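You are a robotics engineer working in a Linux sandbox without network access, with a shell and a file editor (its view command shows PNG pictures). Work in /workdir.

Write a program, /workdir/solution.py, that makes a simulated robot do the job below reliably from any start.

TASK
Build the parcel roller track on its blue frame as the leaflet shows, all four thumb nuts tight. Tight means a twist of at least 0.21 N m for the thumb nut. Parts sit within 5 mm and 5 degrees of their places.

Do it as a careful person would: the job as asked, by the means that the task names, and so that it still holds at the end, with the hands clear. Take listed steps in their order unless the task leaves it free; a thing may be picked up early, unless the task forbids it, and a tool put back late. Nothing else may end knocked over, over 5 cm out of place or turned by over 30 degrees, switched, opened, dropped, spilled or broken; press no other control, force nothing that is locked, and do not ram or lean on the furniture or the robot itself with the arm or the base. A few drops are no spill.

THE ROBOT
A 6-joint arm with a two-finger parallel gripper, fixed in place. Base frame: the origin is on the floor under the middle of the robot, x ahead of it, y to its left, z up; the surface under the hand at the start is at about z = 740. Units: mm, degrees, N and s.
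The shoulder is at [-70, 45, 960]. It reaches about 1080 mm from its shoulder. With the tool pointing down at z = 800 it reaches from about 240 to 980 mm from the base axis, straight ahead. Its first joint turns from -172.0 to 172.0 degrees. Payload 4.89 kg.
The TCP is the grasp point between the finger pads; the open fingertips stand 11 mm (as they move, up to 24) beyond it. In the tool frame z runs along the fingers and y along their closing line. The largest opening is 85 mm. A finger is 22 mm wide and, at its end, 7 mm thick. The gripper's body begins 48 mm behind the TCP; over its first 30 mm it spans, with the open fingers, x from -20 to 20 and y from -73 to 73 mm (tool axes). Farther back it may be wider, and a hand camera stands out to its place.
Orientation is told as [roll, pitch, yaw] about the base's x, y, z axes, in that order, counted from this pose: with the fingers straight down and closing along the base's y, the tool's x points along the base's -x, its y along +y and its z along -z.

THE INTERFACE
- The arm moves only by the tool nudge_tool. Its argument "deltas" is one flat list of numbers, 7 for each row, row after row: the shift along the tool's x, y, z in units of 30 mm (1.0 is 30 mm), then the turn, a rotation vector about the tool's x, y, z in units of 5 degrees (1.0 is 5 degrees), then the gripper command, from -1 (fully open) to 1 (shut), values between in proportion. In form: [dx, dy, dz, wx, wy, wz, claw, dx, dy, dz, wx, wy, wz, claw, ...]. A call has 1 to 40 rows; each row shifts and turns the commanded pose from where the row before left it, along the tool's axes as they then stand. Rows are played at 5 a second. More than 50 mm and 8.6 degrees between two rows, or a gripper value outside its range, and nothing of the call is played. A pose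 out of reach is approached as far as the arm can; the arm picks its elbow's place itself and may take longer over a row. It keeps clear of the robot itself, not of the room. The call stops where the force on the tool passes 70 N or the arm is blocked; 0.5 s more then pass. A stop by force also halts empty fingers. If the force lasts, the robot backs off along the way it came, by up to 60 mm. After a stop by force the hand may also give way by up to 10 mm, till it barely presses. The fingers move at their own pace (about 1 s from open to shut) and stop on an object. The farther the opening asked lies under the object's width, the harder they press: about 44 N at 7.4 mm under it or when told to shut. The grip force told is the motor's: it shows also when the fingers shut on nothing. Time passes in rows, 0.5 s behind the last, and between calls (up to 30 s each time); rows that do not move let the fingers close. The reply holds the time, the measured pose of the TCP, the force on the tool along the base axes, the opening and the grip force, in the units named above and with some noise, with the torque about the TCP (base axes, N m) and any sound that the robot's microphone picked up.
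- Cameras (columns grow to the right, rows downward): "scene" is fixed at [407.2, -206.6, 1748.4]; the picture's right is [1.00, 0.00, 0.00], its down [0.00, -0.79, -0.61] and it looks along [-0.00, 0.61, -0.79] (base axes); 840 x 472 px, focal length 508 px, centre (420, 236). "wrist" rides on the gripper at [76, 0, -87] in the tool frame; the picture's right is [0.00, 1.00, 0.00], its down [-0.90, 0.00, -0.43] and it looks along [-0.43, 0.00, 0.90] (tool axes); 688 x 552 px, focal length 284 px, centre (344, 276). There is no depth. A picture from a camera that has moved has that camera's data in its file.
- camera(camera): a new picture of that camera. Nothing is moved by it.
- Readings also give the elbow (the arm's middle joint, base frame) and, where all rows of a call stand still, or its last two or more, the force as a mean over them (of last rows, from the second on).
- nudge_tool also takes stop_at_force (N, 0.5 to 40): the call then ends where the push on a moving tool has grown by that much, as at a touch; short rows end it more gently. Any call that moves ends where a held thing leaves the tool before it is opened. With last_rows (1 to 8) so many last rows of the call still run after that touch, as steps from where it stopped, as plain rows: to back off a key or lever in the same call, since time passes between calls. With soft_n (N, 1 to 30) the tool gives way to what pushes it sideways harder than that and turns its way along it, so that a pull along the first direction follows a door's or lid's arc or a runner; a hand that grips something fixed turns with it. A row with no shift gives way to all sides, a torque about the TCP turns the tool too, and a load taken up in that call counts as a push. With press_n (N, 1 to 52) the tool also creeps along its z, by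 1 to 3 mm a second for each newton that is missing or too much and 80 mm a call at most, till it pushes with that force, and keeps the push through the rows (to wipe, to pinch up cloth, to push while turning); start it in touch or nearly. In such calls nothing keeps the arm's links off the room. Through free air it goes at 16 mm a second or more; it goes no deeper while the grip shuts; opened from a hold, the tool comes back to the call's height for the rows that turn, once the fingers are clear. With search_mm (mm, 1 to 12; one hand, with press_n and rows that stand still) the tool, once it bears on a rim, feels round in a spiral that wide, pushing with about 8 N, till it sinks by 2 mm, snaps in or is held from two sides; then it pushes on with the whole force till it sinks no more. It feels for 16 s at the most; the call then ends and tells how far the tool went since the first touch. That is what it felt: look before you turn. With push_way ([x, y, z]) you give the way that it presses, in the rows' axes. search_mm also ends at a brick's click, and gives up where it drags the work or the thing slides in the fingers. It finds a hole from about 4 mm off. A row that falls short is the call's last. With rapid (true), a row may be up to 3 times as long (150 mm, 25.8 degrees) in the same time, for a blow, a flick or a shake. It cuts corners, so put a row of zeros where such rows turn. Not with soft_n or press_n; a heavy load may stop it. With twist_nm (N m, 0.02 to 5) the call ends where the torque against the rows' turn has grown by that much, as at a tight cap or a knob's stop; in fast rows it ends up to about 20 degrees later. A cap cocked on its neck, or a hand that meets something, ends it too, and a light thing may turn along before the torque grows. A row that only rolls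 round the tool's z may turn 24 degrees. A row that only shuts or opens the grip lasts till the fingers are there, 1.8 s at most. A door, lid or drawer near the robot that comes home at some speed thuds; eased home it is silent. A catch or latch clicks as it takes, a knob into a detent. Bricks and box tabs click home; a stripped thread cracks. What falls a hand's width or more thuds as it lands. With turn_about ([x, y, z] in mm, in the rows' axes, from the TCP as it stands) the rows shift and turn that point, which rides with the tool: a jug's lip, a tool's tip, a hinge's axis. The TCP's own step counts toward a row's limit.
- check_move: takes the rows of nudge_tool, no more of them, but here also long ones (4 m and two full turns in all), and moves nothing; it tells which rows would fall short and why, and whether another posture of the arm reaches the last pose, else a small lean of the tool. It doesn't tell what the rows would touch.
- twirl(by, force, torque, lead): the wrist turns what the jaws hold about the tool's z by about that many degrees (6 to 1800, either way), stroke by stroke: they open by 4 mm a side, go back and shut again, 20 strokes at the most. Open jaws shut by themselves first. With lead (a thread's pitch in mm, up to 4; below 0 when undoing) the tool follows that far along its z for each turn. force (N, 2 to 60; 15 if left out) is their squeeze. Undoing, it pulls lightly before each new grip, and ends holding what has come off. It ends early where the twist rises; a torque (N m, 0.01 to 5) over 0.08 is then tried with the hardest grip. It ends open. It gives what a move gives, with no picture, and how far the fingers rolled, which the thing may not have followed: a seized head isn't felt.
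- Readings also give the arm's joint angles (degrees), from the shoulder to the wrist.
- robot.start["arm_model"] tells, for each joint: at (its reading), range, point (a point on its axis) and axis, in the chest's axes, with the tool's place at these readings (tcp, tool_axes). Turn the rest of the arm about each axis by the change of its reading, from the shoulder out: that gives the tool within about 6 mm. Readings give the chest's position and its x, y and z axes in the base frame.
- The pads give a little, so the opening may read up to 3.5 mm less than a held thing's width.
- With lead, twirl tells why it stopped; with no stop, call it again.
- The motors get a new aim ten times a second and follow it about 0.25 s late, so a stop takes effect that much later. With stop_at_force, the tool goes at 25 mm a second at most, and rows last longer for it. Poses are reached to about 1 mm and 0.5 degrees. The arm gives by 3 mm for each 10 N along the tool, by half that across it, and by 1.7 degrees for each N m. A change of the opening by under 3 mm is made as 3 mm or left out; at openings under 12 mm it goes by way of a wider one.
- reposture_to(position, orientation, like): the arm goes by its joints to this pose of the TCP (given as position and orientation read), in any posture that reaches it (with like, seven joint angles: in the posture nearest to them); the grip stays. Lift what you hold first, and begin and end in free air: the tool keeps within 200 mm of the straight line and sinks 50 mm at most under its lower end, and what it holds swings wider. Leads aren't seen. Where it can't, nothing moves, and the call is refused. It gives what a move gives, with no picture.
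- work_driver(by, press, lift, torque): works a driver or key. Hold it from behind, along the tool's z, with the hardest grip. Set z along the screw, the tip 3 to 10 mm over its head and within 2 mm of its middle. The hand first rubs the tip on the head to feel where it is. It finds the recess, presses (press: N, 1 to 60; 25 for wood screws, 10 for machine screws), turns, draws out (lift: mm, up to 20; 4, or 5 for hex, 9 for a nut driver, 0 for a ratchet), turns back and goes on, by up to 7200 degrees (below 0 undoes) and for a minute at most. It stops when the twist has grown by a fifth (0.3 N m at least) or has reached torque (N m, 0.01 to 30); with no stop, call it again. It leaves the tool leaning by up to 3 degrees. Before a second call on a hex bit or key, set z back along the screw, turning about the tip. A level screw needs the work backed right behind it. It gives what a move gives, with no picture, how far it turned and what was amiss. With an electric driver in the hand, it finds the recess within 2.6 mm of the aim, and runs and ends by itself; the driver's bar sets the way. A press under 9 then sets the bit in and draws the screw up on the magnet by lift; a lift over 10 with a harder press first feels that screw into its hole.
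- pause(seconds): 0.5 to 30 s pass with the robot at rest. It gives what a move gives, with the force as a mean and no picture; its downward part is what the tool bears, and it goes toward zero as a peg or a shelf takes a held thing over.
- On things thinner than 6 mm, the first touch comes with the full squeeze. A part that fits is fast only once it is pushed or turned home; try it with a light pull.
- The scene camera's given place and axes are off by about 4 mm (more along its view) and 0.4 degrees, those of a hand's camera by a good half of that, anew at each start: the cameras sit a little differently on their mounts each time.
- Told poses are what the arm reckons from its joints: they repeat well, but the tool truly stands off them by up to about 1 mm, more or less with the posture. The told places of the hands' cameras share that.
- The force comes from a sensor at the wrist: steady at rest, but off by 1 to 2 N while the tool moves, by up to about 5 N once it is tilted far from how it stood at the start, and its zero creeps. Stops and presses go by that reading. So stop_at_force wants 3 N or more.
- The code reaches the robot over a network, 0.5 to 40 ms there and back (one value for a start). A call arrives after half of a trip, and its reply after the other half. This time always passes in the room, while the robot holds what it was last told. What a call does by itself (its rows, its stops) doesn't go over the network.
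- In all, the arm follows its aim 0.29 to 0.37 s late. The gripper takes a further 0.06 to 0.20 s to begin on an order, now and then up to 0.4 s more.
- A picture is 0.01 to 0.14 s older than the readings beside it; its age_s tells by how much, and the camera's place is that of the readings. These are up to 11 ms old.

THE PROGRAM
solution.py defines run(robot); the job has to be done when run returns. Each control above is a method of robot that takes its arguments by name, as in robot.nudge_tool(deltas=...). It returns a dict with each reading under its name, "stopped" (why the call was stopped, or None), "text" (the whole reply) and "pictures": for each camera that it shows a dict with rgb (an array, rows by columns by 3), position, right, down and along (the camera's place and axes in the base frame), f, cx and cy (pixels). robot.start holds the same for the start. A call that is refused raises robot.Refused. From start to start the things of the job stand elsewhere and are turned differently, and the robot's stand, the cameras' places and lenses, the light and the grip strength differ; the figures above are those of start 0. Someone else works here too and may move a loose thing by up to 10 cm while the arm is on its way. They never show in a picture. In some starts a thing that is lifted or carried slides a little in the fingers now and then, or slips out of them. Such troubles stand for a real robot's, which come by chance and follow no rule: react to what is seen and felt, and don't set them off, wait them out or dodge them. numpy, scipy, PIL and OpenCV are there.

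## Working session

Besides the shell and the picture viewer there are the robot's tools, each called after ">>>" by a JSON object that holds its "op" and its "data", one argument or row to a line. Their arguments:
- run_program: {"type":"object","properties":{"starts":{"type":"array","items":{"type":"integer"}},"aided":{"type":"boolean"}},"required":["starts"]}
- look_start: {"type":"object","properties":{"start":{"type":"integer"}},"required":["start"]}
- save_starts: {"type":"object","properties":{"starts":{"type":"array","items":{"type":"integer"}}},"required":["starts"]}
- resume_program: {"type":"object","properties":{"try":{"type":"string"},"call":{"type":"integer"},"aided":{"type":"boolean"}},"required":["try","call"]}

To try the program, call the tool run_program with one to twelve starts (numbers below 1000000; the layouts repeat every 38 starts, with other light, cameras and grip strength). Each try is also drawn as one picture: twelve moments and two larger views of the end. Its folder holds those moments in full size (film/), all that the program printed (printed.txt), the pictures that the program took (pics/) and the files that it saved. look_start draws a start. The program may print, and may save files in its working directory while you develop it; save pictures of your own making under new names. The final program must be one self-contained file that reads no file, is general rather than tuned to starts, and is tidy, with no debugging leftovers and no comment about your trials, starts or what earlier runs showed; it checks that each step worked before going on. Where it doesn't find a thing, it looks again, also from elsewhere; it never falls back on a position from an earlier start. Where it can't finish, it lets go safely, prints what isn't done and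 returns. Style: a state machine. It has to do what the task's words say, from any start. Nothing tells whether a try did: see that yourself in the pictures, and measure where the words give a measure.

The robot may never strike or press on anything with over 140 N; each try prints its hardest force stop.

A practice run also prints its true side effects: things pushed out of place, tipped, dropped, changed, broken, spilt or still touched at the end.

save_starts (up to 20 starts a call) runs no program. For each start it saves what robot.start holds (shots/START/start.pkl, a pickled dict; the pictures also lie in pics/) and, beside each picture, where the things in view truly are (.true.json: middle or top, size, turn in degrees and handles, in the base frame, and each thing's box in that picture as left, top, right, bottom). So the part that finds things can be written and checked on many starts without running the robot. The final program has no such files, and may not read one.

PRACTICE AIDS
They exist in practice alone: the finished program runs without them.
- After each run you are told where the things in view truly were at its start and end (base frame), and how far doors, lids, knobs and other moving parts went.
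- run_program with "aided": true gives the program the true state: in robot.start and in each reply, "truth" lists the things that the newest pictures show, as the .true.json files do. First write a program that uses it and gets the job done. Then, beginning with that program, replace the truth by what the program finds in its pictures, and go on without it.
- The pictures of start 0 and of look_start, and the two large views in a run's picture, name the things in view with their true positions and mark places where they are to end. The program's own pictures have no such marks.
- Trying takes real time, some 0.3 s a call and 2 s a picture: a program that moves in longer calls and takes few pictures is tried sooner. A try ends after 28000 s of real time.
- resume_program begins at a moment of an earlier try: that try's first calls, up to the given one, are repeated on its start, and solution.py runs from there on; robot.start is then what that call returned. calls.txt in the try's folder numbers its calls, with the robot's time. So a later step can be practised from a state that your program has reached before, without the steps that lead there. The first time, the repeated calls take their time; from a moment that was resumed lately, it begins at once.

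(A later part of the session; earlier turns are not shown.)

>>> {"op": "run_program", "data": {
  "starts": [248,249,250,251,252,253,254,255,256,257]
}}

```text
start 248: the program ran to its end; ended at 1181 s after 372 calls; force stops 0; side effects: none; picture: runs/047_start248/film.png
truly, at the start (base frame, mm): steel roller middle [216.0, 849.0, 757.0], turned -161.0 degrees; steel roller middle [294.0, 486.0, 754.0], turned 64.0 degrees; steel roller middle [195.0, 388.0, 754.0], turned 60.0 degrees; brake roller middle [158.0, 775.0, 763.0], turned 45.0 degrees; steel roller middle [57.0, 673.0, 763.0], turned 45.0 degrees; steel roller middle [125.0, 741.0, 763.0], turned 45.0 degrees; brake roller middle [-11.0, 605.0, 763.0], turned 45.0 degrees; guide bar middle [533.0, 283.0, 750.0], turned 45.0 degrees; guide bar middle [557.0, 218.0, 750.0], turned 35.0 degrees; end stop middle [696.0, 201.0, 790.0], turned -57.0 degrees; thumb nut middle [310.0, 320.0, 749.0], turned 158.0 degrees; thumb nut middle [452.0, 366.0, 749.0], turned 2.0 degrees; thumb nut middle [613.0, 39.0, 749.0], turned 69.0 degrees; thumb nut middle [696.0, 447.0, 749.0], turned -137.0 degrees; roller cradle middle [91.0, 707.0, 754.0], turned 45.0 degrees
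truly, at the end (base frame, mm): steel roller middle [430.0, 405.0, 775.0], turned 135.0 degrees; steel roller middle [396.0, 438.0, 775.0], turned 135.0 degrees; steel roller middle [299.0, 535.0, 775.0], turned 135.0 degrees; brake roller middle [364.0, 470.0, 775.0], turned -45.0 degrees; steel roller middle [267.0, 568.0, 775.0], turned -45.0 degrees; steel roller middle [332.0, 503.0, 775.0], turned -45.0 degrees; brake roller middle [461.0, 373.0, 775.0], turned -45.0 degrees; guide bar middle [303.0, 408.0, 795.0], turned 135.0 degrees; guide bar middle [427.0, 533.0, 795.0], turned 135.0 degrees; end stop middle [488.0, 347.0, 794.0], turned 135.0 degrees; thumb nut middle [508.0, 451.0, 814.0], turned 135.0 degrees; thumb nut middle [345.0, 614.0, 814.0], turned -44.0 degrees; thumb nut middle [221.0, 489.0, 814.0], turned 135.0 degrees; thumb nut middle [383.0, 327.0, 814.0], turned -135.0 degrees; leaflet middle [544.0, 678.0, 873.0], turned -31.0 degrees; roller cradle middle [91.0, 707.0, 754.0], turned 45.0 degrees
The track is built and its four thumb nuts are tight.
END sim 1180s real 989s cpu 56 calls 372 pics 109

start 249: the program ran to its end; ended at 1301 s after 428 calls; force stops 0; side effects: none; picture: runs/047_start249/film.png
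truly, at the start (base frame, mm): steel roller middle [739.0, -505.0, 754.0], turned -178.0 degrees; steel roller middle [462.0, -195.0, 763.0], turned -52.0 degrees; steel roller middle [522.0, -270.0, 763.0], turned -52.0 degrees; brake roller middle [581.0, -345.0, 763.0], turned -52.0 degrees; steel roller middle [492.0, -233.0, 763.0], turned -52.0 degrees; steel roller middle [551.0, -308.0, 763.0], turned -52.0 degrees; brake roller middle [432.0, -158.0, 763.0], turned -52.0 degrees; guide bar middle [147.0, -643.0, 750.0], turned -48.0 degrees; guide bar middle [126.0, -688.0, 750.0], turned -45.0 degrees; end stop middle [112.0, -785.0, 790.0], turned -132.0 degrees; thumb nut middle [-25.0, -745.0, 749.0], turned -50.0 degrees; thumb nut middle [234.0, -897.0, 749.0], turned -105.0 degrees; thumb nut middle [29.0, -688.0, 749.0], turned 97.0 degrees; thumb nut middle [-136.0, -709.0, 749.0], turned 146.0 degrees; roller cradle middle [522.0, -270.0, 754.0], turned -52.0 degrees
truly, at the end (base frame, mm): steel roller middle [394.0, -441.0, 775.0], turned -135.0 degrees; steel roller middle [426.0, -408.0, 775.0], turned -135.0 degrees; steel roller middle [296.0, -539.0, 775.0], turned -135.0 degrees; brake roller middle [232.0, -603.0, 775.0], turned -135.0 degrees; steel roller middle [362.0, -474.0, 775.0], turned -135.0 degrees; steel roller middle [264.0, -571.0, 775.0], turned -135.0 degrees; brake roller middle [329.0, -506.0, 775.0], turned -135.0 degrees; guide bar middle [267.0, -443.0, 795.0], turned 45.0 degrees; guide bar middle [392.0, -568.0, 795.0], turned -135.0 degrees; end stop middle [205.0, -629.0, 794.0], turned 45.0 degrees; thumb nut middle [348.0, -362.0, 814.0], turned -47.0 degrees; thumb nut middle [310.0, -649.0, 814.0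], turned -2.0 degrees; thumb nut middle [472.0, -487.0, 814.0], turned 170.0 degrees; thumb nut middle [185.0, -525.0, 814.0], turned -88.0 degrees; leaflet middle [471.0, -765.0, 873.0], turned -129.0 degrees; roller cradle middle [522.0, -270.0, 754.0], turned -52.0 degrees
approach: the guide bar isn't where it was
The track is built and its four thumb nuts are tight.
END sim 1301s real 1115s cpu 97 calls 428 pics 129

start 250: the program ran to its end; ended at 1184 s after 363 calls; force stops 0; side effects: none; picture: runs/047_start250/film.png
truly, at the start (base frame, mm): steel roller middle [252.0, 754.0, 763.0], turned 39.0 degrees; steel roller middle [66.0, 603.0, 763.0], turned 39.0 degrees; steel roller middle [299.0, 838.0, 754.0], turned 60.0 degrees; brake roller middle [215.0, 724.0, 763.0], turned 39.0 degrees; steel roller middle [103.0, 633.0, 763.0], turned 39.0 degrees; steel roller middle [363.0, 421.0, 754.0], turned 24.0 degrees; brake roller middle [29.0, 573.0, 763.0], turned 39.0 degrees; guide bar middle [547.0, 269.0, 750.0], turned 57.0 degrees; guide bar middle [596.0, 208.0, 750.0], turned 42.0 degrees; end stop middle [769.0, 235.0, 790.0], turned -21.0 degrees; thumb nut middle [306.0, 352.0, 749.0], turned -77.0 degrees; thumb nut middle [587.0, 5.0, 749.0], turned -97.0 degrees; thumb nut middle [668.0, 183.0, 749.0], turned 83.0 degrees; thumb nut middle [578.0, 88.0, 749.0], turned -61.0 degrees; roller cradle middle [140.0, 664.0, 754.0], turned 39.0 degrees
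truly, at the end (base frame, mm): steel roller middle [368.0, 468.0, 775.0], turned -45.0 degrees; steel roller middle [302.0, 533.0, 775.0], turned -45.0 degrees; steel roller middle [432.0, 402.0, 775.0], turned -45.0 degrees; brake roller middle [400.0, 435.0, 775.0], turned -45.0 degrees; steel roller middle [334.0, 500.0, 775.0], turned -45.0 degrees; steel roller middle [464.0, 370.0, 775.0], turned -45.0 degrees; brake roller middle [497.0, 337.0, 775.0], turned -45.0 degrees; guide bar middle [338.0, 372.0, 795.0], turned 135.0 degrees; guide bar middle [462.0, 497.0, 795.0], turned 135.0 degrees; end stop middle [522.0, 311.0, 794.0], turned -45.0 degrees; thumb nut middle [419.0, 291.0, 814.0], turned -90.0 degrees; thumb nut middle [256.0, 454.0, 814.0], turned 1.0 degrees; thumb nut middle [543.0, 416.0, 814.0], turned 89.0 degrees; thumb nut middle [380.0, 578.0, 814.0], turned -93.0 degrees; leaflet middle [660.0, 623.0, 873.0], turned -37.0 degrees; roller cradle middle [140.0, 664.0, 754.0], turned 39.0 degrees
The track is built and its four thumb nuts are tight.
END sim 1184s real 948s cpu 60 calls 363 pics 108

start 251: the program ran to its end; ended at 1230 s after 388 calls; force stops 0; side effects: none; picture: runs/047_start251/film.png
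truly, at the start (base frame, mm): steel roller middle [302.0, 975.0, 757.0], turned 111.0 degrees; steel roller middle [64.0, 769.0, 763.0], turned 41.0 degrees; steel roller middle [137.0, 831.0, 763.0], turned 41.0 degrees; brake roller middle [210.0, 893.0, 763.0], turned 41.0 degrees; steel roller middle [101.0, 800.0, 763.0], turned 41.0 degrees; steel roller middle [381.0, 614.0, 754.0], turned -149.0 degrees; brake roller middle [28.0, 738.0, 763.0], turned 41.0 degrees; guide bar middle [515.0, 422.0, 750.0], turned 43.0 degrees; guide bar middle [592.0, 411.0, 750.0], turned 43.0 degrees; end stop middle [677.0, 382.0, 790.0], turned -58.0 degrees; thumb nut middle [306.0, 449.0, 749.0], turned 22.0 degrees; thumb nut middle [692.0, 269.0, 749.0], turned -168.0 degrees; thumb nut middle [467.0, 510.0, 749.0], turned -68.0 degrees; thumb nut middle [500.0, 237.0, 749.0], turned -112.0 degrees
truly, at the end (base frame, mm): steel roller middle [429.0, 547.0, 775.0], turned 135.0 degrees; steel roller middle [267.0, 709.0, 775.0], turned -45.0 degrees; steel roller middle [332.0, 644.0, 775.0], turned -45.0 degrees; brake roller middle [462.0, 515.0, 775.0], turned -45.0 degrees; steel roller middle [299.0, 677.0, 775.0], turned -45.0 degrees; steel roller middle [397.0, 579.0, 775.0], turned -45.0 degrees; brake roller middle [364.0, 612.0, 775.0], turned -45.0 degrees; guide bar middle [427.0, 674.0, 795.0], turned 135.0 degrees; guide bar middle [302.0, 549.0, 795.0], turned 135.0 degrees; end stop middle [487.0, 487.0, 794.0], turned -45.0 degrees; thumb nut middle [383.0, 468.0, 814.0], turned 48.0 degrees; thumb nut middle [508.0, 593.0, 814.0], turned -44.0 degrees; thumb nut middle [345.0, 755.0, 814.0], turned -90.0 degrees; thumb nut middle [221.0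, 631.0, 814.0], turned 47.0 degrees; leaflet middle [634.0, 769.0, 873.0], turned -45.0 degrees; roller cradle middle [137.0, 831.0, 754.0], turned 41.0 degrees
approach: the guide bar isn't where it was
The track is built and its four thumb nuts are tight.
END sim 1230s real 1052s cpu 63 calls 388 pics 118

start 252: the program ran to its end; ended at 1295 s after 406 calls; force stops 0; side effects: none; picture: runs/047_start252/film.png
truly, at the start (base frame, mm): steel roller middle [401.0, 916.0, 754.0], turned -85.0 degrees; steel roller middle [77.0, 660.0, 763.0], turned 35.0 degrees; steel roller middle [155.0, 715.0, 763.0], turned 35.0 degrees; brake roller middle [234.0, 770.0, 763.0], turned 35.0 degrees; steel roller middle [283.0, 400.0, 754.0], turned -136.0 degrees; steel roller middle [194.0, 742.0, 763.0], turned 35.0 degrees; brake roller middle [38.0, 632.0, 763.0], turned 35.0 degrees; guide bar middle [553.0, 312.0, 750.0], turned 47.0 degrees; guide bar middle [589.0, 279.0, 750.0], turned 45.0 degrees; end stop middle [696.0, 224.0, 790.0], turned -46.0 degrees; thumb nut middle [634.0, 256.0, 749.0], turned -141.0 degrees; thumb nut middle [354.0, 268.0, 749.0], turned 154.0 degrees; thumb nut middle [594.0, 147.0, 749.0], turned 40.0 degrees; thumb nut middle [410.0, 336.0, 749.0], turned -114.0 degrees
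truly, at the end (base frame, mm): steel roller middle [465.0, 440.0, 775.0], turned -45.0 degrees; steel roller middle [302.0, 603.0, 775.0], turned -45.0 degrees; steel roller middle [334.0, 570.0, 775.0], turned -45.0 degrees; brake roller middle [497.0, 409.0, 775.0], turned -45.0 degrees; steel roller middle [432.0, 473.0, 775.0], turned -45.0 degrees; steel roller middle [368.0, 538.0, 775.0], turned -45.0 degrees; brake roller middle [400.0, 505.0, 775.0], turned -45.0 degrees; guide bar middle [462.0, 568.0, 795.0], turned 135.0 degrees; guide bar middle [338.0, 443.0, 795.0], turned 135.0 degrees; end stop middle [523.0, 383.0, 794.0], turned -45.0 degrees; thumb nut middle [380.0, 649.0, 814.0], turned -179.0 degrees; thumb nut middle [256.0, 525.0, 814.0], turned -49.0 degrees; thumb nut middle [543.0, 486.0, 814.0], turned 89.0 degrees; thumb nut middle [419.0, 362.0, 814.0], turned -138.0 degrees; leaflet middle [675.0, 632.0, 873.0], turned -51.0 degrees; roller cradle middle [155.0, 715.0, 754.0], turned 35.0 degrees
take: the fingers closed to 0 mm on the guide bar
approach: the thumb nut isn't where it was
The track is built and its four thumb nuts are tight.
END sim 1295s real 1115s cpu 111 calls 406 pics 129

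start 253: the program ran to its end; ended at 1132 s after 345 calls; force stops 0; side effects: none; picture: runs/047_start253/film.png
truly, at the start (base frame, mm): steel roller middle [349.0, 915.0, 754.0], turned -112.0 degrees; steel roller middle [211.0, 483.0, 754.0], turned 24.0 degrees; steel roller middle [137.0, 722.0, 763.0], turned 44.0 degrees; brake roller middle [205.0, 789.0, 763.0], turned 44.0 degrees; steel roller middle [102.0, 689.0, 763.0], turned 44.0 degrees; steel roller middle [339.0, 581.0, 758.0], turned 5.0 degrees; brake roller middle [33.0, 623.0, 763.0], turned 44.0 degrees; guide bar middle [545.0, 317.0, 750.0], turned 46.0 degrees; guide bar middle [626.0, 311.0, 750.0], turned 44.0 degrees; end stop middle [715.0, 258.0, 790.0], turned -54.0 degrees; thumb nut middle [716.0, 153.0, 749.0], turned 3.0 degrees; thumb nut middle [590.0, 141.0, 749.0], turned -68.0 degrees; thumb nut middle [616.0, 213.0, 749.0], turned -61.0 degrees; thumb nut middle [364.0, 336.0, 749.0], turned -40.0 degrees; roller cradle middle [137.0, 722.0, 754.0], turned 44.0 degrees
truly, at the end (base frame, mm): steel roller middle [465.0, 441.0, 775.0], turned 135.0 degrees; steel roller middle [432.0, 473.0, 775.0], turned -45.0 degrees; steel roller middle [334.0, 570.0, 775.0], turned -45.0 degrees; brake roller middle [399.0, 505.0, 775.0], turned -45.0 degrees; steel roller middle [303.0, 604.0, 775.0], turned -45.0 degrees; steel roller middle [368.0, 539.0, 775.0], turned 135.0 degrees; brake roller middle [497.0, 409.0, 775.0], turned -45.0 degrees; guide bar middle [462.0, 569.0, 795.0], turned 135.0 degrees; guide bar middle [338.0, 444.0, 795.0], turned 135.0 degrees; end stop middle [522.0, 382.0, 794.0], turned -45.0 degrees; thumb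 nut middle [543.0, 486.0, 814.0], turned 43.0 degrees; thumb nut middle [380.0, 649.0, 814.0], turned -93.0 degrees; thumb nut middle [256.0, 525.0, 814.0], turned 132.0 degrees; thumb nut middle [419.0, 362.0, 814.0], turned -49.0 degrees; leaflet middle [629.0, 706.0, 873.0], turned -51.0 degrees; roller cradle middle [137.0, 722.0, 754.0], turned 44.0 degrees
The track is built and its four thumb nuts are tight.
END sim 1132s real 958s cpu 54 calls 345 pics 102

start 254: the program ran to its end; ended at 1188 s after 362 calls; force stops 0; side effects: none; picture: runs/047_start254/film.png
truly, at the start (base frame, mm): steel roller middle [199.0, 720.0, 763.0], turned 43.0 degrees; steel roller middle [23.0, 557.0, 763.0], turned 43.0 degrees; steel roller middle [94.0, 622.0, 763.0], turned 43.0 degrees; brake roller middle [300.0, 846.0, 754.0], turned -12.0 degrees; steel roller middle [59.0, 590.0, 763.0], turned 43.0 degrees; steel roller middle [129.0, 655.0, 763.0], turned 43.0 degrees; brake roller middle [224.0, 350.0, 754.0], turned -121.0 degrees; guide bar middle [476.0, 289.0, 750.0], turned 50.0 degrees; guide bar middle [495.0, 217.0, 750.0], turned 47.0 degrees; end stop middle [692.0, 223.0, 790.0], turned -22.0 degrees; thumb nut middle [505.0, 95.0, 749.0], turned -156.0 degrees; thumb nut middle [632.0, 141.0, 749.0], turned 49.0 degrees; thumb nut middle [567.0, 150.0, 749.0], turned 122.0 degrees; thumb nut middle [579.0, -27.0, 749.0], turned 166.0 degrees; slotted block middle [692.0, 223.0, 755.0], turned -22.0 degrees
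truly, at the end (base frame, mm): steel roller middle [394.0, 370.0, 775.0], turned -45.0 degrees; steel roller middle [232.0, 533.0, 775.0], turned -45.0 degrees; steel roller middle [296.0, 468.0, 775.0], turned -45.0 degrees; brake roller middle [328.0, 435.0, 775.0], turned -45.0 degrees; steel roller middle [264.0, 500.0, 775.0], turned -45.0 degrees; steel roller middle [362.0, 403.0, 775.0], turned -45.0 degrees; brake roller middle [426.0, 337.0, 775.0], turned -45.0 degrees; guide bar middle [267.0, 372.0, 795.0], turned 135.0 degrees; guide bar middle [390.0, 498.0, 795.0], turned 135.0 degrees; end stop middle [452.0, 312.0, 794.0], turned -45.0 degrees; thumb nut middle [472.0, 416.0, 814.0], turned -135.0 degrees; thumb nut middle [348.0, 291.0, 814.0], turned 44.0 degrees; thumb nut middle [310.0, 578.0, 814.0], turned 91.0 degrees; thumb nut middle [185.0, 454.0, 814.0], turned -90.0 degrees; leaflet middle [574.0, 612.0, 873.0], turned -43.0 degrees; roller cradle middle [94.0, 622.0, 754.0], turned 43.0 degrees
lift: stopped in row 7: the held thing left the tool; the commanded pose is now th
The track is built and its four thumb nuts are tight.
END sim 1188s real 957s cpu 59 calls 362 pics 112

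start 255: the program ran to its end; ended at 1191 s after 367 calls; force stops 0; side effects: none; picture: runs/047_start255/film.png
truly, at the start (base frame, mm): steel roller middle [920.0, -212.0, 763.0], turned -45.0 degrees; steel roller middle [751.0, -43.0, 763.0], turned -45.0 degrees; steel roller middle [1033.0, -310.0, 754.0], turned -66.0 degrees; brake roller middle [886.0, -178.0, 763.0], turned -45.0 degrees; steel roller middle [784.0, -77.0, 763.0], turned -45.0 degrees; steel roller middle [852.0, -144.0, 763.0], turned -45.0 degrees; brake roller middle [717.0, -9.0, 763.0], turned -45.0 degrees; guide bar middle [432.0, -491.0, 750.0], turned -43.0 degrees; guide bar middle [414.0, -574.0, 750.0], turned -42.0 degrees; end stop middle [318.0, -599.0, 790.0], turned -114.0 degrees; thumb nut middle [630.0, -406.0, 749.0], turned 44.0 degrees; thumb nut middle [182.0, -607.0, 749.0], turned 175.0 degrees; thumb nut middle [587.0, -345.0, 749.0], turned 56.0 degrees; thumb nut middle [384.0, -710.0, 749.0], turned 85.0 degrees; slotted block middle [318.0, -599.0, 755.0], turned -114.0 degrees
truly, at the end (base frame, mm): steel roller middle [579.0, -398.0, 775.0], turned -135.0 degrees; steel roller middle [710.0, -267.0, 775.0], turned -135.0 degrees; steel roller middle [546.0, -429.0, 775.0], turned -135.0 degrees; brake roller middle [514.0, -462.0, 775.0], turned -135.0 degrees; steel roller middle [676.0, -299.0, 775.0], turned -135.0 degrees; steel roller middle [644.0, -332.0, 775.0], turned -135.0 degrees; brake roller middle [611.0, -363.0, 775.0], turned -135.0 degrees; guide bar middle [674.0, -426.0, 795.0], turned 45.0 degrees; guide bar middle [550.0, -302.0, 795.0], turned 45.0 degrees; end stop middle [488.0, -487.0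, 794.0], turned -135.0 degrees; thumb nut middle [631.0, -221.0, 814.0], turned -135.0 degrees; thumb nut middle [592.0, -508.0, 814.0], turned -132.0 degrees; thumb nut middle [468.0, -383.0, 814.0], turned 45.0 degrees; thumb nut middle [755.0, -345.0, 814.0], turned -133.0 degrees; leaflet middle [828.0, -605.0, 873.0], turned -144.0 degrees; roller cradle middle [818.0, -110.0, 754.0], turned -45.0 degrees
The track is built and its four thumb nuts are tight.
END sim 1191s real 993s cpu 53 calls 367 pics 107

start 256: the program ran to its end; ended at 1102 s after 332 calls; force stops 0; side effects: none; picture: runs/047_start256/film.png
truly, at the start (base frame, mm): steel roller middle [296.0, 857.0, 758.0], turned -46.0 degrees; steel roller middle [90.0, 674.0, 763.0], turned 50.0 degrees; steel roller middle [151.0, 747.0, 763.0], turned 50.0 degrees; brake roller middle [356.0, 541.0, 754.0], turned 89.0 degrees; steel roller middle [120.0, 710.0, 763.0], turned 50.0 degrees; steel roller middle [182.0, 784.0, 763.0], turned 50.0 degrees; brake roller middle [82.0, 578.0, 757.0], turned -143.0 degrees; guide bar middle [544.0, 335.0, 750.0], turned 35.0 degrees; guide bar middle [582.0, 271.0, 750.0], turned 46.0 degrees; end stop middle [735.0, 316.0, 790.0], turned -25.0 degrees; thumb nut middle [363.0, 324.0, 749.0], turned 123.0 degrees; thumb nut middle [650.0, 62.0, 749.0], turned 57.0 degrees; thumb nut middle [632.0, 147.0, 749.0], turned -100.0 degrees; thumb nut middle [534.0, 146.0, 749.0], turned 86.0 degrees; slotted block middle [735.0, 316.0, 755.0], turned -25.0 degrees; leaflet middle [648.0, 652.0, 873.0], turned -46.0 degrees
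truly, at the end (base frame, mm): steel roller middle [464.0, 440.0, 775.0], turned -45.0 degrees; steel roller middle [302.0, 604.0, 775.0], turned -45.0 degrees; steel roller middle [368.0, 538.0, 775.0], turned -45.0 degrees; brake roller middle [400.0, 506.0, 775.0], turned 135.0 degrees; steel roller middle [334.0, 570.0, 775.0], turned -45.0 degrees; steel roller middle [432.0, 473.0, 775.0], turned -45.0 degrees; brake roller middle [497.0, 408.0, 775.0], turned 135.0 degrees; guide bar middle [463.0, 568.0, 795.0], turned 135.0 degrees; guide bar middle [338.0, 444.0, 795.0], turned 135.0 degrees; end stop middle [522.0, 381.0, 794.0], turned 135.0 degrees; thumb nut middle [419.0, 362.0, 814.0], turned 132.0 degrees; thumb nut middle [256.0, 525.0, 814.0], turned -136.0 degrees; thumb nut middle [543.0, 486.0, 814.0], turned -48.0 degrees; thumb nut middle [380.0, 649.0, 814.0], turned 43.0 degrees; leaflet middle [648.0, 652.0, 873.0], turned -46.0 degrees; roller cradle middle [151.0, 747.0, 754.0], turned 50.0 degrees
The track is built and its four thumb nuts are tight.
END sim 1102s real 944s cpu 51 calls 332 pics 101

start 257: the program ran to its end; ended at 1141 s after 351 calls; force stops 0; side effects: none; picture: runs/047_start257/film.png
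truly, at the start (base frame, mm): steel roller middle [789.0, 473.0, 757.0], turned -89.0 degrees; steel roller middle [469.0, 482.0, 763.0], turned 1.0 degrees; steel roller middle [564.0, 484.0, 763.0], turned 1.0 degrees; brake roller middle [660.0, 485.0, 763.0], turned 1.0 degrees; steel roller middle [516.0, 483.0, 763.0], turned 1.0 degrees; steel roller middle [612.0, 484.0, 763.0], turned 1.0 degrees; brake roller middle [421.0, 481.0, 763.0], turned 1.0 degrees; guide bar middle [558.0, -118.0, 750.0], turned 4.0 degrees; guide bar middle [692.0, -193.0, 750.0], turned 1.0 degrees; end stop middle [564.0, -259.0, 790.0], turned -89.0 degrees; thumb nut middle [535.0, 30.0, 749.0], turned -104.0 degrees; thumb nut middle [451.0, -291.0, 749.0], turned -52.0 degrees; thumb nut middle [751.0, -355.0, 749.0], turned 153.0 degrees; thumb nut middle [473.0, -180.0, 749.0], turned -105.0 degrees; roller cradle middle [564.0, 484.0, 754.0], turned 1.0 degrees
truly, at the end (base frame, mm): steel roller middle [590.0, 217.0, 775.0], turned -90.0 degrees; steel roller middle [591.0, 263.0, 775.0], turned -90.0 degrees; steel roller middle [591.0, 79.0, 775.0], turned -90.0 degrees; brake roller middle [590.0, -13.0, 775.0], turned -90.0 degrees; steel roller middle [591.0, 171.0, 775.0], turned -90.0 degrees; steel roller middle [591.0, 33.0, 775.0], turned -90.0 degrees; brake roller middle [590.0, 125.0, 775.0], turned -90.0 degrees; guide bar middle [503.0, 125.0, 795.0], turned 90.0 degrees; guide bar middle [679.0, 125.0, 795.0], turned 90.0 degrees; end stop middle [589.0, -50.0, 794.0], turned -90.0 degrees; thumb nut middle [502.0, 10.0, 814.0], turned -136.0 degrees; thumb nut middle [678.0, 10.0, 814.0], turned -1.0 degrees; thumb nut middle [502.0, 240.0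, 814.0], turned -45.0 degrees; thumb nut middle [678.0, 240.0, 814.0], turned -135.0 degrees; leaflet middle [893.0, 78.0, 873.0], turned -82.0 degrees; roller cradle middle [565.0, 484.0, 754.0], turned 1.0 degrees
The track is built and its four thumb nuts are tight.
END sim 1141s real 897s cpu 51 calls 351 pics 104
```

```bash
cd /workdir; for s in 252 251 249; do echo == $s; grep -n -B9 -A8 "closed to 0\|isn't where it was" runs/047_start$s/log.txt | cut -c1-190; done
```

```text
== 252
154-[308s #185 pic61 cpu59] check guide bar [ 0. 87. 96.]
155-      in_seat guide bar [ 0.   -0.    0.76 -0.   -0.04  0.04] agree 0.50 1.00/206
156-[309s #187 pic62 cpu59] choose guide bar [ 0. 87. 96.]
157-[309s #187 pic62 cpu60] approach guide bar [294. -26.  10.]
158-      follow guide bar True [ 0.16 -0.29 -0.01  0.    0.   -0.02] agree 1.00/312
159-      follow guide bar True [-0.15  0.14  0.01  0.    0.   -0.01] agree 1.00/218
160-[317s #191 pic64 cpu61] take guide bar [294. -26.  10.]
161-      #193 nudge_tool {'stop_at_force': 8} rows=10 z=771.1 F=[0.0, 0.1, 0.4] T=[0.02, 0.0, 0.03] w=32.5 
162-      feel touch=False left=-0.2 before [ 0.19  0.07 -0.03  0.08  0.04 -0.08] after [ 0.23  0.37  0.15  0.1   0.15 -0.1 ]
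163:take: the fingers closed to 0 mm on the guide bar
164-[323s #195 pic64 cpu61] recover guide bar [294. -26.  10.]
165-[326s #197 pic64 cpu61] survey guide bar [294. -26.  10.]
166-      review guide bar [ 0.  0.  0. -0.  0.  0.] agree 0.00 0.00/965
167-      fallen guide bar [222. -19.  10.] 103 up [-0. -0.  1.] agree 0.84
168-[358s #219 pic75 cpu82] choose guide bar [294. -26.  10.]
169-[358s #219 pic75 cpu84] approach guide bar [222. -19.  10.]
170-      follow guide bar True [ 0.28  0.8  -0.    0.   -0.   -0.08] agree 1.00/299
171-      follow guide bar True [-0.12  0.05  0.01  0.    0.    0.  ] agree 0.98/218
--
262-[824s #309 pic98 cpu94] tighten thumb nut [-115.  -88.   95.]
263-      #310 twirl {'by': 1440, 'force': 20, 'torque': 0.3, 'lead': 1.25} rows=0 z=838.6 F=[0.2, -0.3, 0.7] T=[0.05, 0.02, 0.01] w=41.2 mean force: [-0.03, -0.37, 0.42] | fingers rolled: 9
264-      #311 twirl {'by': 1440, 'force': 20, 'torque': 0.3, 'lead': 1.25} rows=0 z=836.6 F=[0.3, 0.3, 0.2] T=[-0.02, 0.05, -0.02] w=41.2 mean force: [0.42, 0.19, -0.08] | fingers rolled: 9
265-      #312 twirl {'by': 1440, 'force': 20, 'torque': 0.3, 'lead': 1.25} rows=0 z=836.7 F=[-0.2, -0.4, 0.3] T=[0.07, -0.03, -0.01] w=41.2 mean force: [0.18, -0.26, 0.25] | fingers rolled:
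266-[986s #312 pic98 cpu94] check thumb nut [-115.  -88.   95.]
267-      in_seat thumb nut [ 0.   -0.15 -3.54 -0.    0.    4.55] agree 0.77 0.77/62
268-[987s #314 pic99 cpu94] choose thumb nut [-115.  -88.   95.]
269-[987s #314 pic99 cpu97] approach thumb nut [ 128. -113.    9.]
270-      follow thumb nut False [ 0.  0.  0. -0. -0. -0.] agree 1.00/23
271:approach: the thumb nut isn't where it was
272-[998s #316 pic100 cpu99] recover thumb nut [ 128. -113.    9.]
273-[998s #316 pic100 cpu99] survey thumb nut [ 128. -113.    9.]
274-[1033s #338 pic111 cpu100] choose thumb nut [ 128. -113.    9.]
275-[1033s #338 pic111 cpu103] approach thumb nut [ 128. -113.    9.]
276-      follow thumb nut True [ 0.27  0.11  0.   -0.    0.    1.66] agree 1.00/41
277-      follow thumb nut True [-0.24 -0.26  0.   -0.    0.   -0.16] agree 0.91/32
278-[1048s #342 pic113 cpu108] take thumb nut [ 128. -113.    9.]
279-      #344 nudge_tool {'stop_at_force': 8} rows=10 z=771.7 F=[0.3, -0.7, 0.3] T=[0.09, 0.04, 0.03] w=38.8 
== 251
160-      pic61 in hand True [-0.14 -0.    0.25 -0.    0.06 -0.05] agree 0.92/120 w=27.6 F=[-0.3, -0.4, -1.6]
161-      #196 nudge_tool {'stop_at_force': 6} rows=7 z=796.0 F=[0.1, 0.1, -0.2] T=[0.1, -0.07, 0.0] w=27.2 
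162-      feel touch=False left=1.8 before [ 0.18  0.49 -0.5   0.33 -0.01 -0.32] after [-0.18  0.35 -1.75  0.33 -0.01 -0.32]
163-[322s #197 pic61 cpu48] check steel roller [92. -1. 58.]
164-      in_seat steel roller [-0.27  0.19  0.63 -0.    0.01  0.19] agree 0.93 0.96/148
165-[323s #199 pic62 cpu48] choose steel roller [92. -1. 58.]
166-[323s #199 pic62 cpu48] approach guide bar [241. -28.  10.]
167-      follow guide bar True [-0.25  0.4  -0.01 -0.    0.   -0.01] agree 1.00/312
168-      follow guide bar False [ 0.  0. -0. -0.  0.  0.] agree 0.00/231
169:approach: the guide bar isn't where it was
170-[328s #203 pic64 cpu49] recover guide bar [240. -28.  10.]
171-[330s #204 pic64 cpu49] survey guide bar [240. -28.  10.]
172-      review guide bar [ 0.34 -5.53  0.1   0.   -0.   -0.07] agree 0.35 0.69/1045
173-[362s #226 pic75 cpu55] choose guide bar [240. -28.  10.]
174-[362s #226 pic75 cpu55] approach guide bar [248.  35.  10.]
175-      follow guide bar True [ 0.26  0.54 -0.01 -0.    0.    0.04] agree 0.92/312
176-      follow guide bar True [-0.35  0.37  0.01 -0.    0.   -0.  ] agree 1.00/224
177-[373s #230 pic77 cpu56] take guide bar [247.  35.  10.]
== 249
132-      pic55 in hand True [-0.08  0.09  0.41 -0.    0.06 -0.1 ] agree 0.85/93 w=27.5 F=[0.5, 0.5, -1.0]
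133-      #164 nudge_tool {'stop_at_force': 6} rows=7 z=789.8 F=[-0.5, 0.6, 0.5] T=[-0.16, -0.11, 0.0] w=27.5 
134-      feel touch=False left=1.6 before [ 0.19 -0.25 -0.11 -0.04  0.21 -0.05] after [-0.38 -0.25 -1.61  0.06  0.01 -0.05]
135-[266s #165 pic55 cpu43] check steel roller [92.  0. 58.]
136-      in_seat steel roller [ 0.29 -0.28  0.57 -0.    0.01 -0.07] agree 0.85 0.93/154
137-[268s #167 pic56 cpu43] choose steel roller [92.  0. 58.]
138-[268s #167 pic56 cpu44] approach guide bar [227. -31.  10.]
139-      follow guide bar True [-0.16 -0.69 -0.01  0.   -0.    0.05] agree 0.98/312
140-      follow guide bar False [-0. -0.  0.  0. -0.  0.] agree 0.00/224
141:approach: the guide bar isn't where it was
142-[273s #171 pic58 cpu44] recover guide bar [226. -31.  10.]
143-[274s #172 pic58 cpu44] survey guide bar [226. -31.  10.]
144-      review guide bar [-0.14 -6.47 -0.    0.   -0.   -0.57] agree 0.15 0.20/766
145-[306s #194 pic69 cpu51] choose guide bar [226. -31.  10.]
146-[306s #194 pic69 cpu52] approach guide bar [272. -14.  10.]
147-      follow guide bar True [ 0.04  0.18 -0.01  0.   -0.    0.  ] agree 0.97/312
148-      follow guide bar True [ 0.3  -0.01  0.02  0.   -0.    0.03] agree 1.00/222
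149-[318s #198 pic71 cpu52] take guide bar [272. -14.  10.]
```

```bash
cd /workdir; cat runs/04[567]_*/log.txt | grep -o "heard: [a-z ,]*" | sort | uniq -c; grep -h twirl runs/047_start248/log.txt | cut -c1-420 | head -4; cat runs/04[567]_*/log.txt | grep twirl | grep -c "torque asked"
```

```text
      3 heard: thud 
      #265 twirl {'by': 1440, 'force': 20, 'torque': 0.3, 'lead': 1.25} rows=0 z=838.6 F=[-0.1, 0.0, 0.2] T=[0.0, -0.01, -0.01] w=40.8 mean force: [-0.27, 0.09, -0.05] | fingers rolled: 970.0 | strokes: 6
      #266 twirl {'by': 1440, 'force': 20, 'torque': 0.3, 'lead': 1.25} rows=0 z=836.7 F=[-0.4, -0.1, 0.0] T=[0.01, -0.05, -0.01] w=40.8 mean force: [-0.34, -0.36, 0.19] | fingers rolled: 900.0 | strokes: 6
      #267 twirl {'by': 1440, 'force': 20, 'torque': 0.3, 'lead': 1.25} rows=0 z=836.6 F=[-0.4, 0.1, 0.0] T=[-0.01, -0.06, -0.03] w=41.2 mean force: [-0.2, -0.08, 0.11] | fingers rolled: 181.0 | strokes: 4 | stopped: the twist at the wrist rose to the torque asked for
      #290 twirl {'by': 1440, 'force': 20, 'torque': 0.3, 'lead': 1.25} rows=0 z=837.5 F=[-0.1, 0.2, 0.2] T=[-0.04, -0.01, 0.0] w=40.8 mean force: [-0.07, 0.29, 0.01] | fingers rolled: 940.0 | strokes: 6
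120
```

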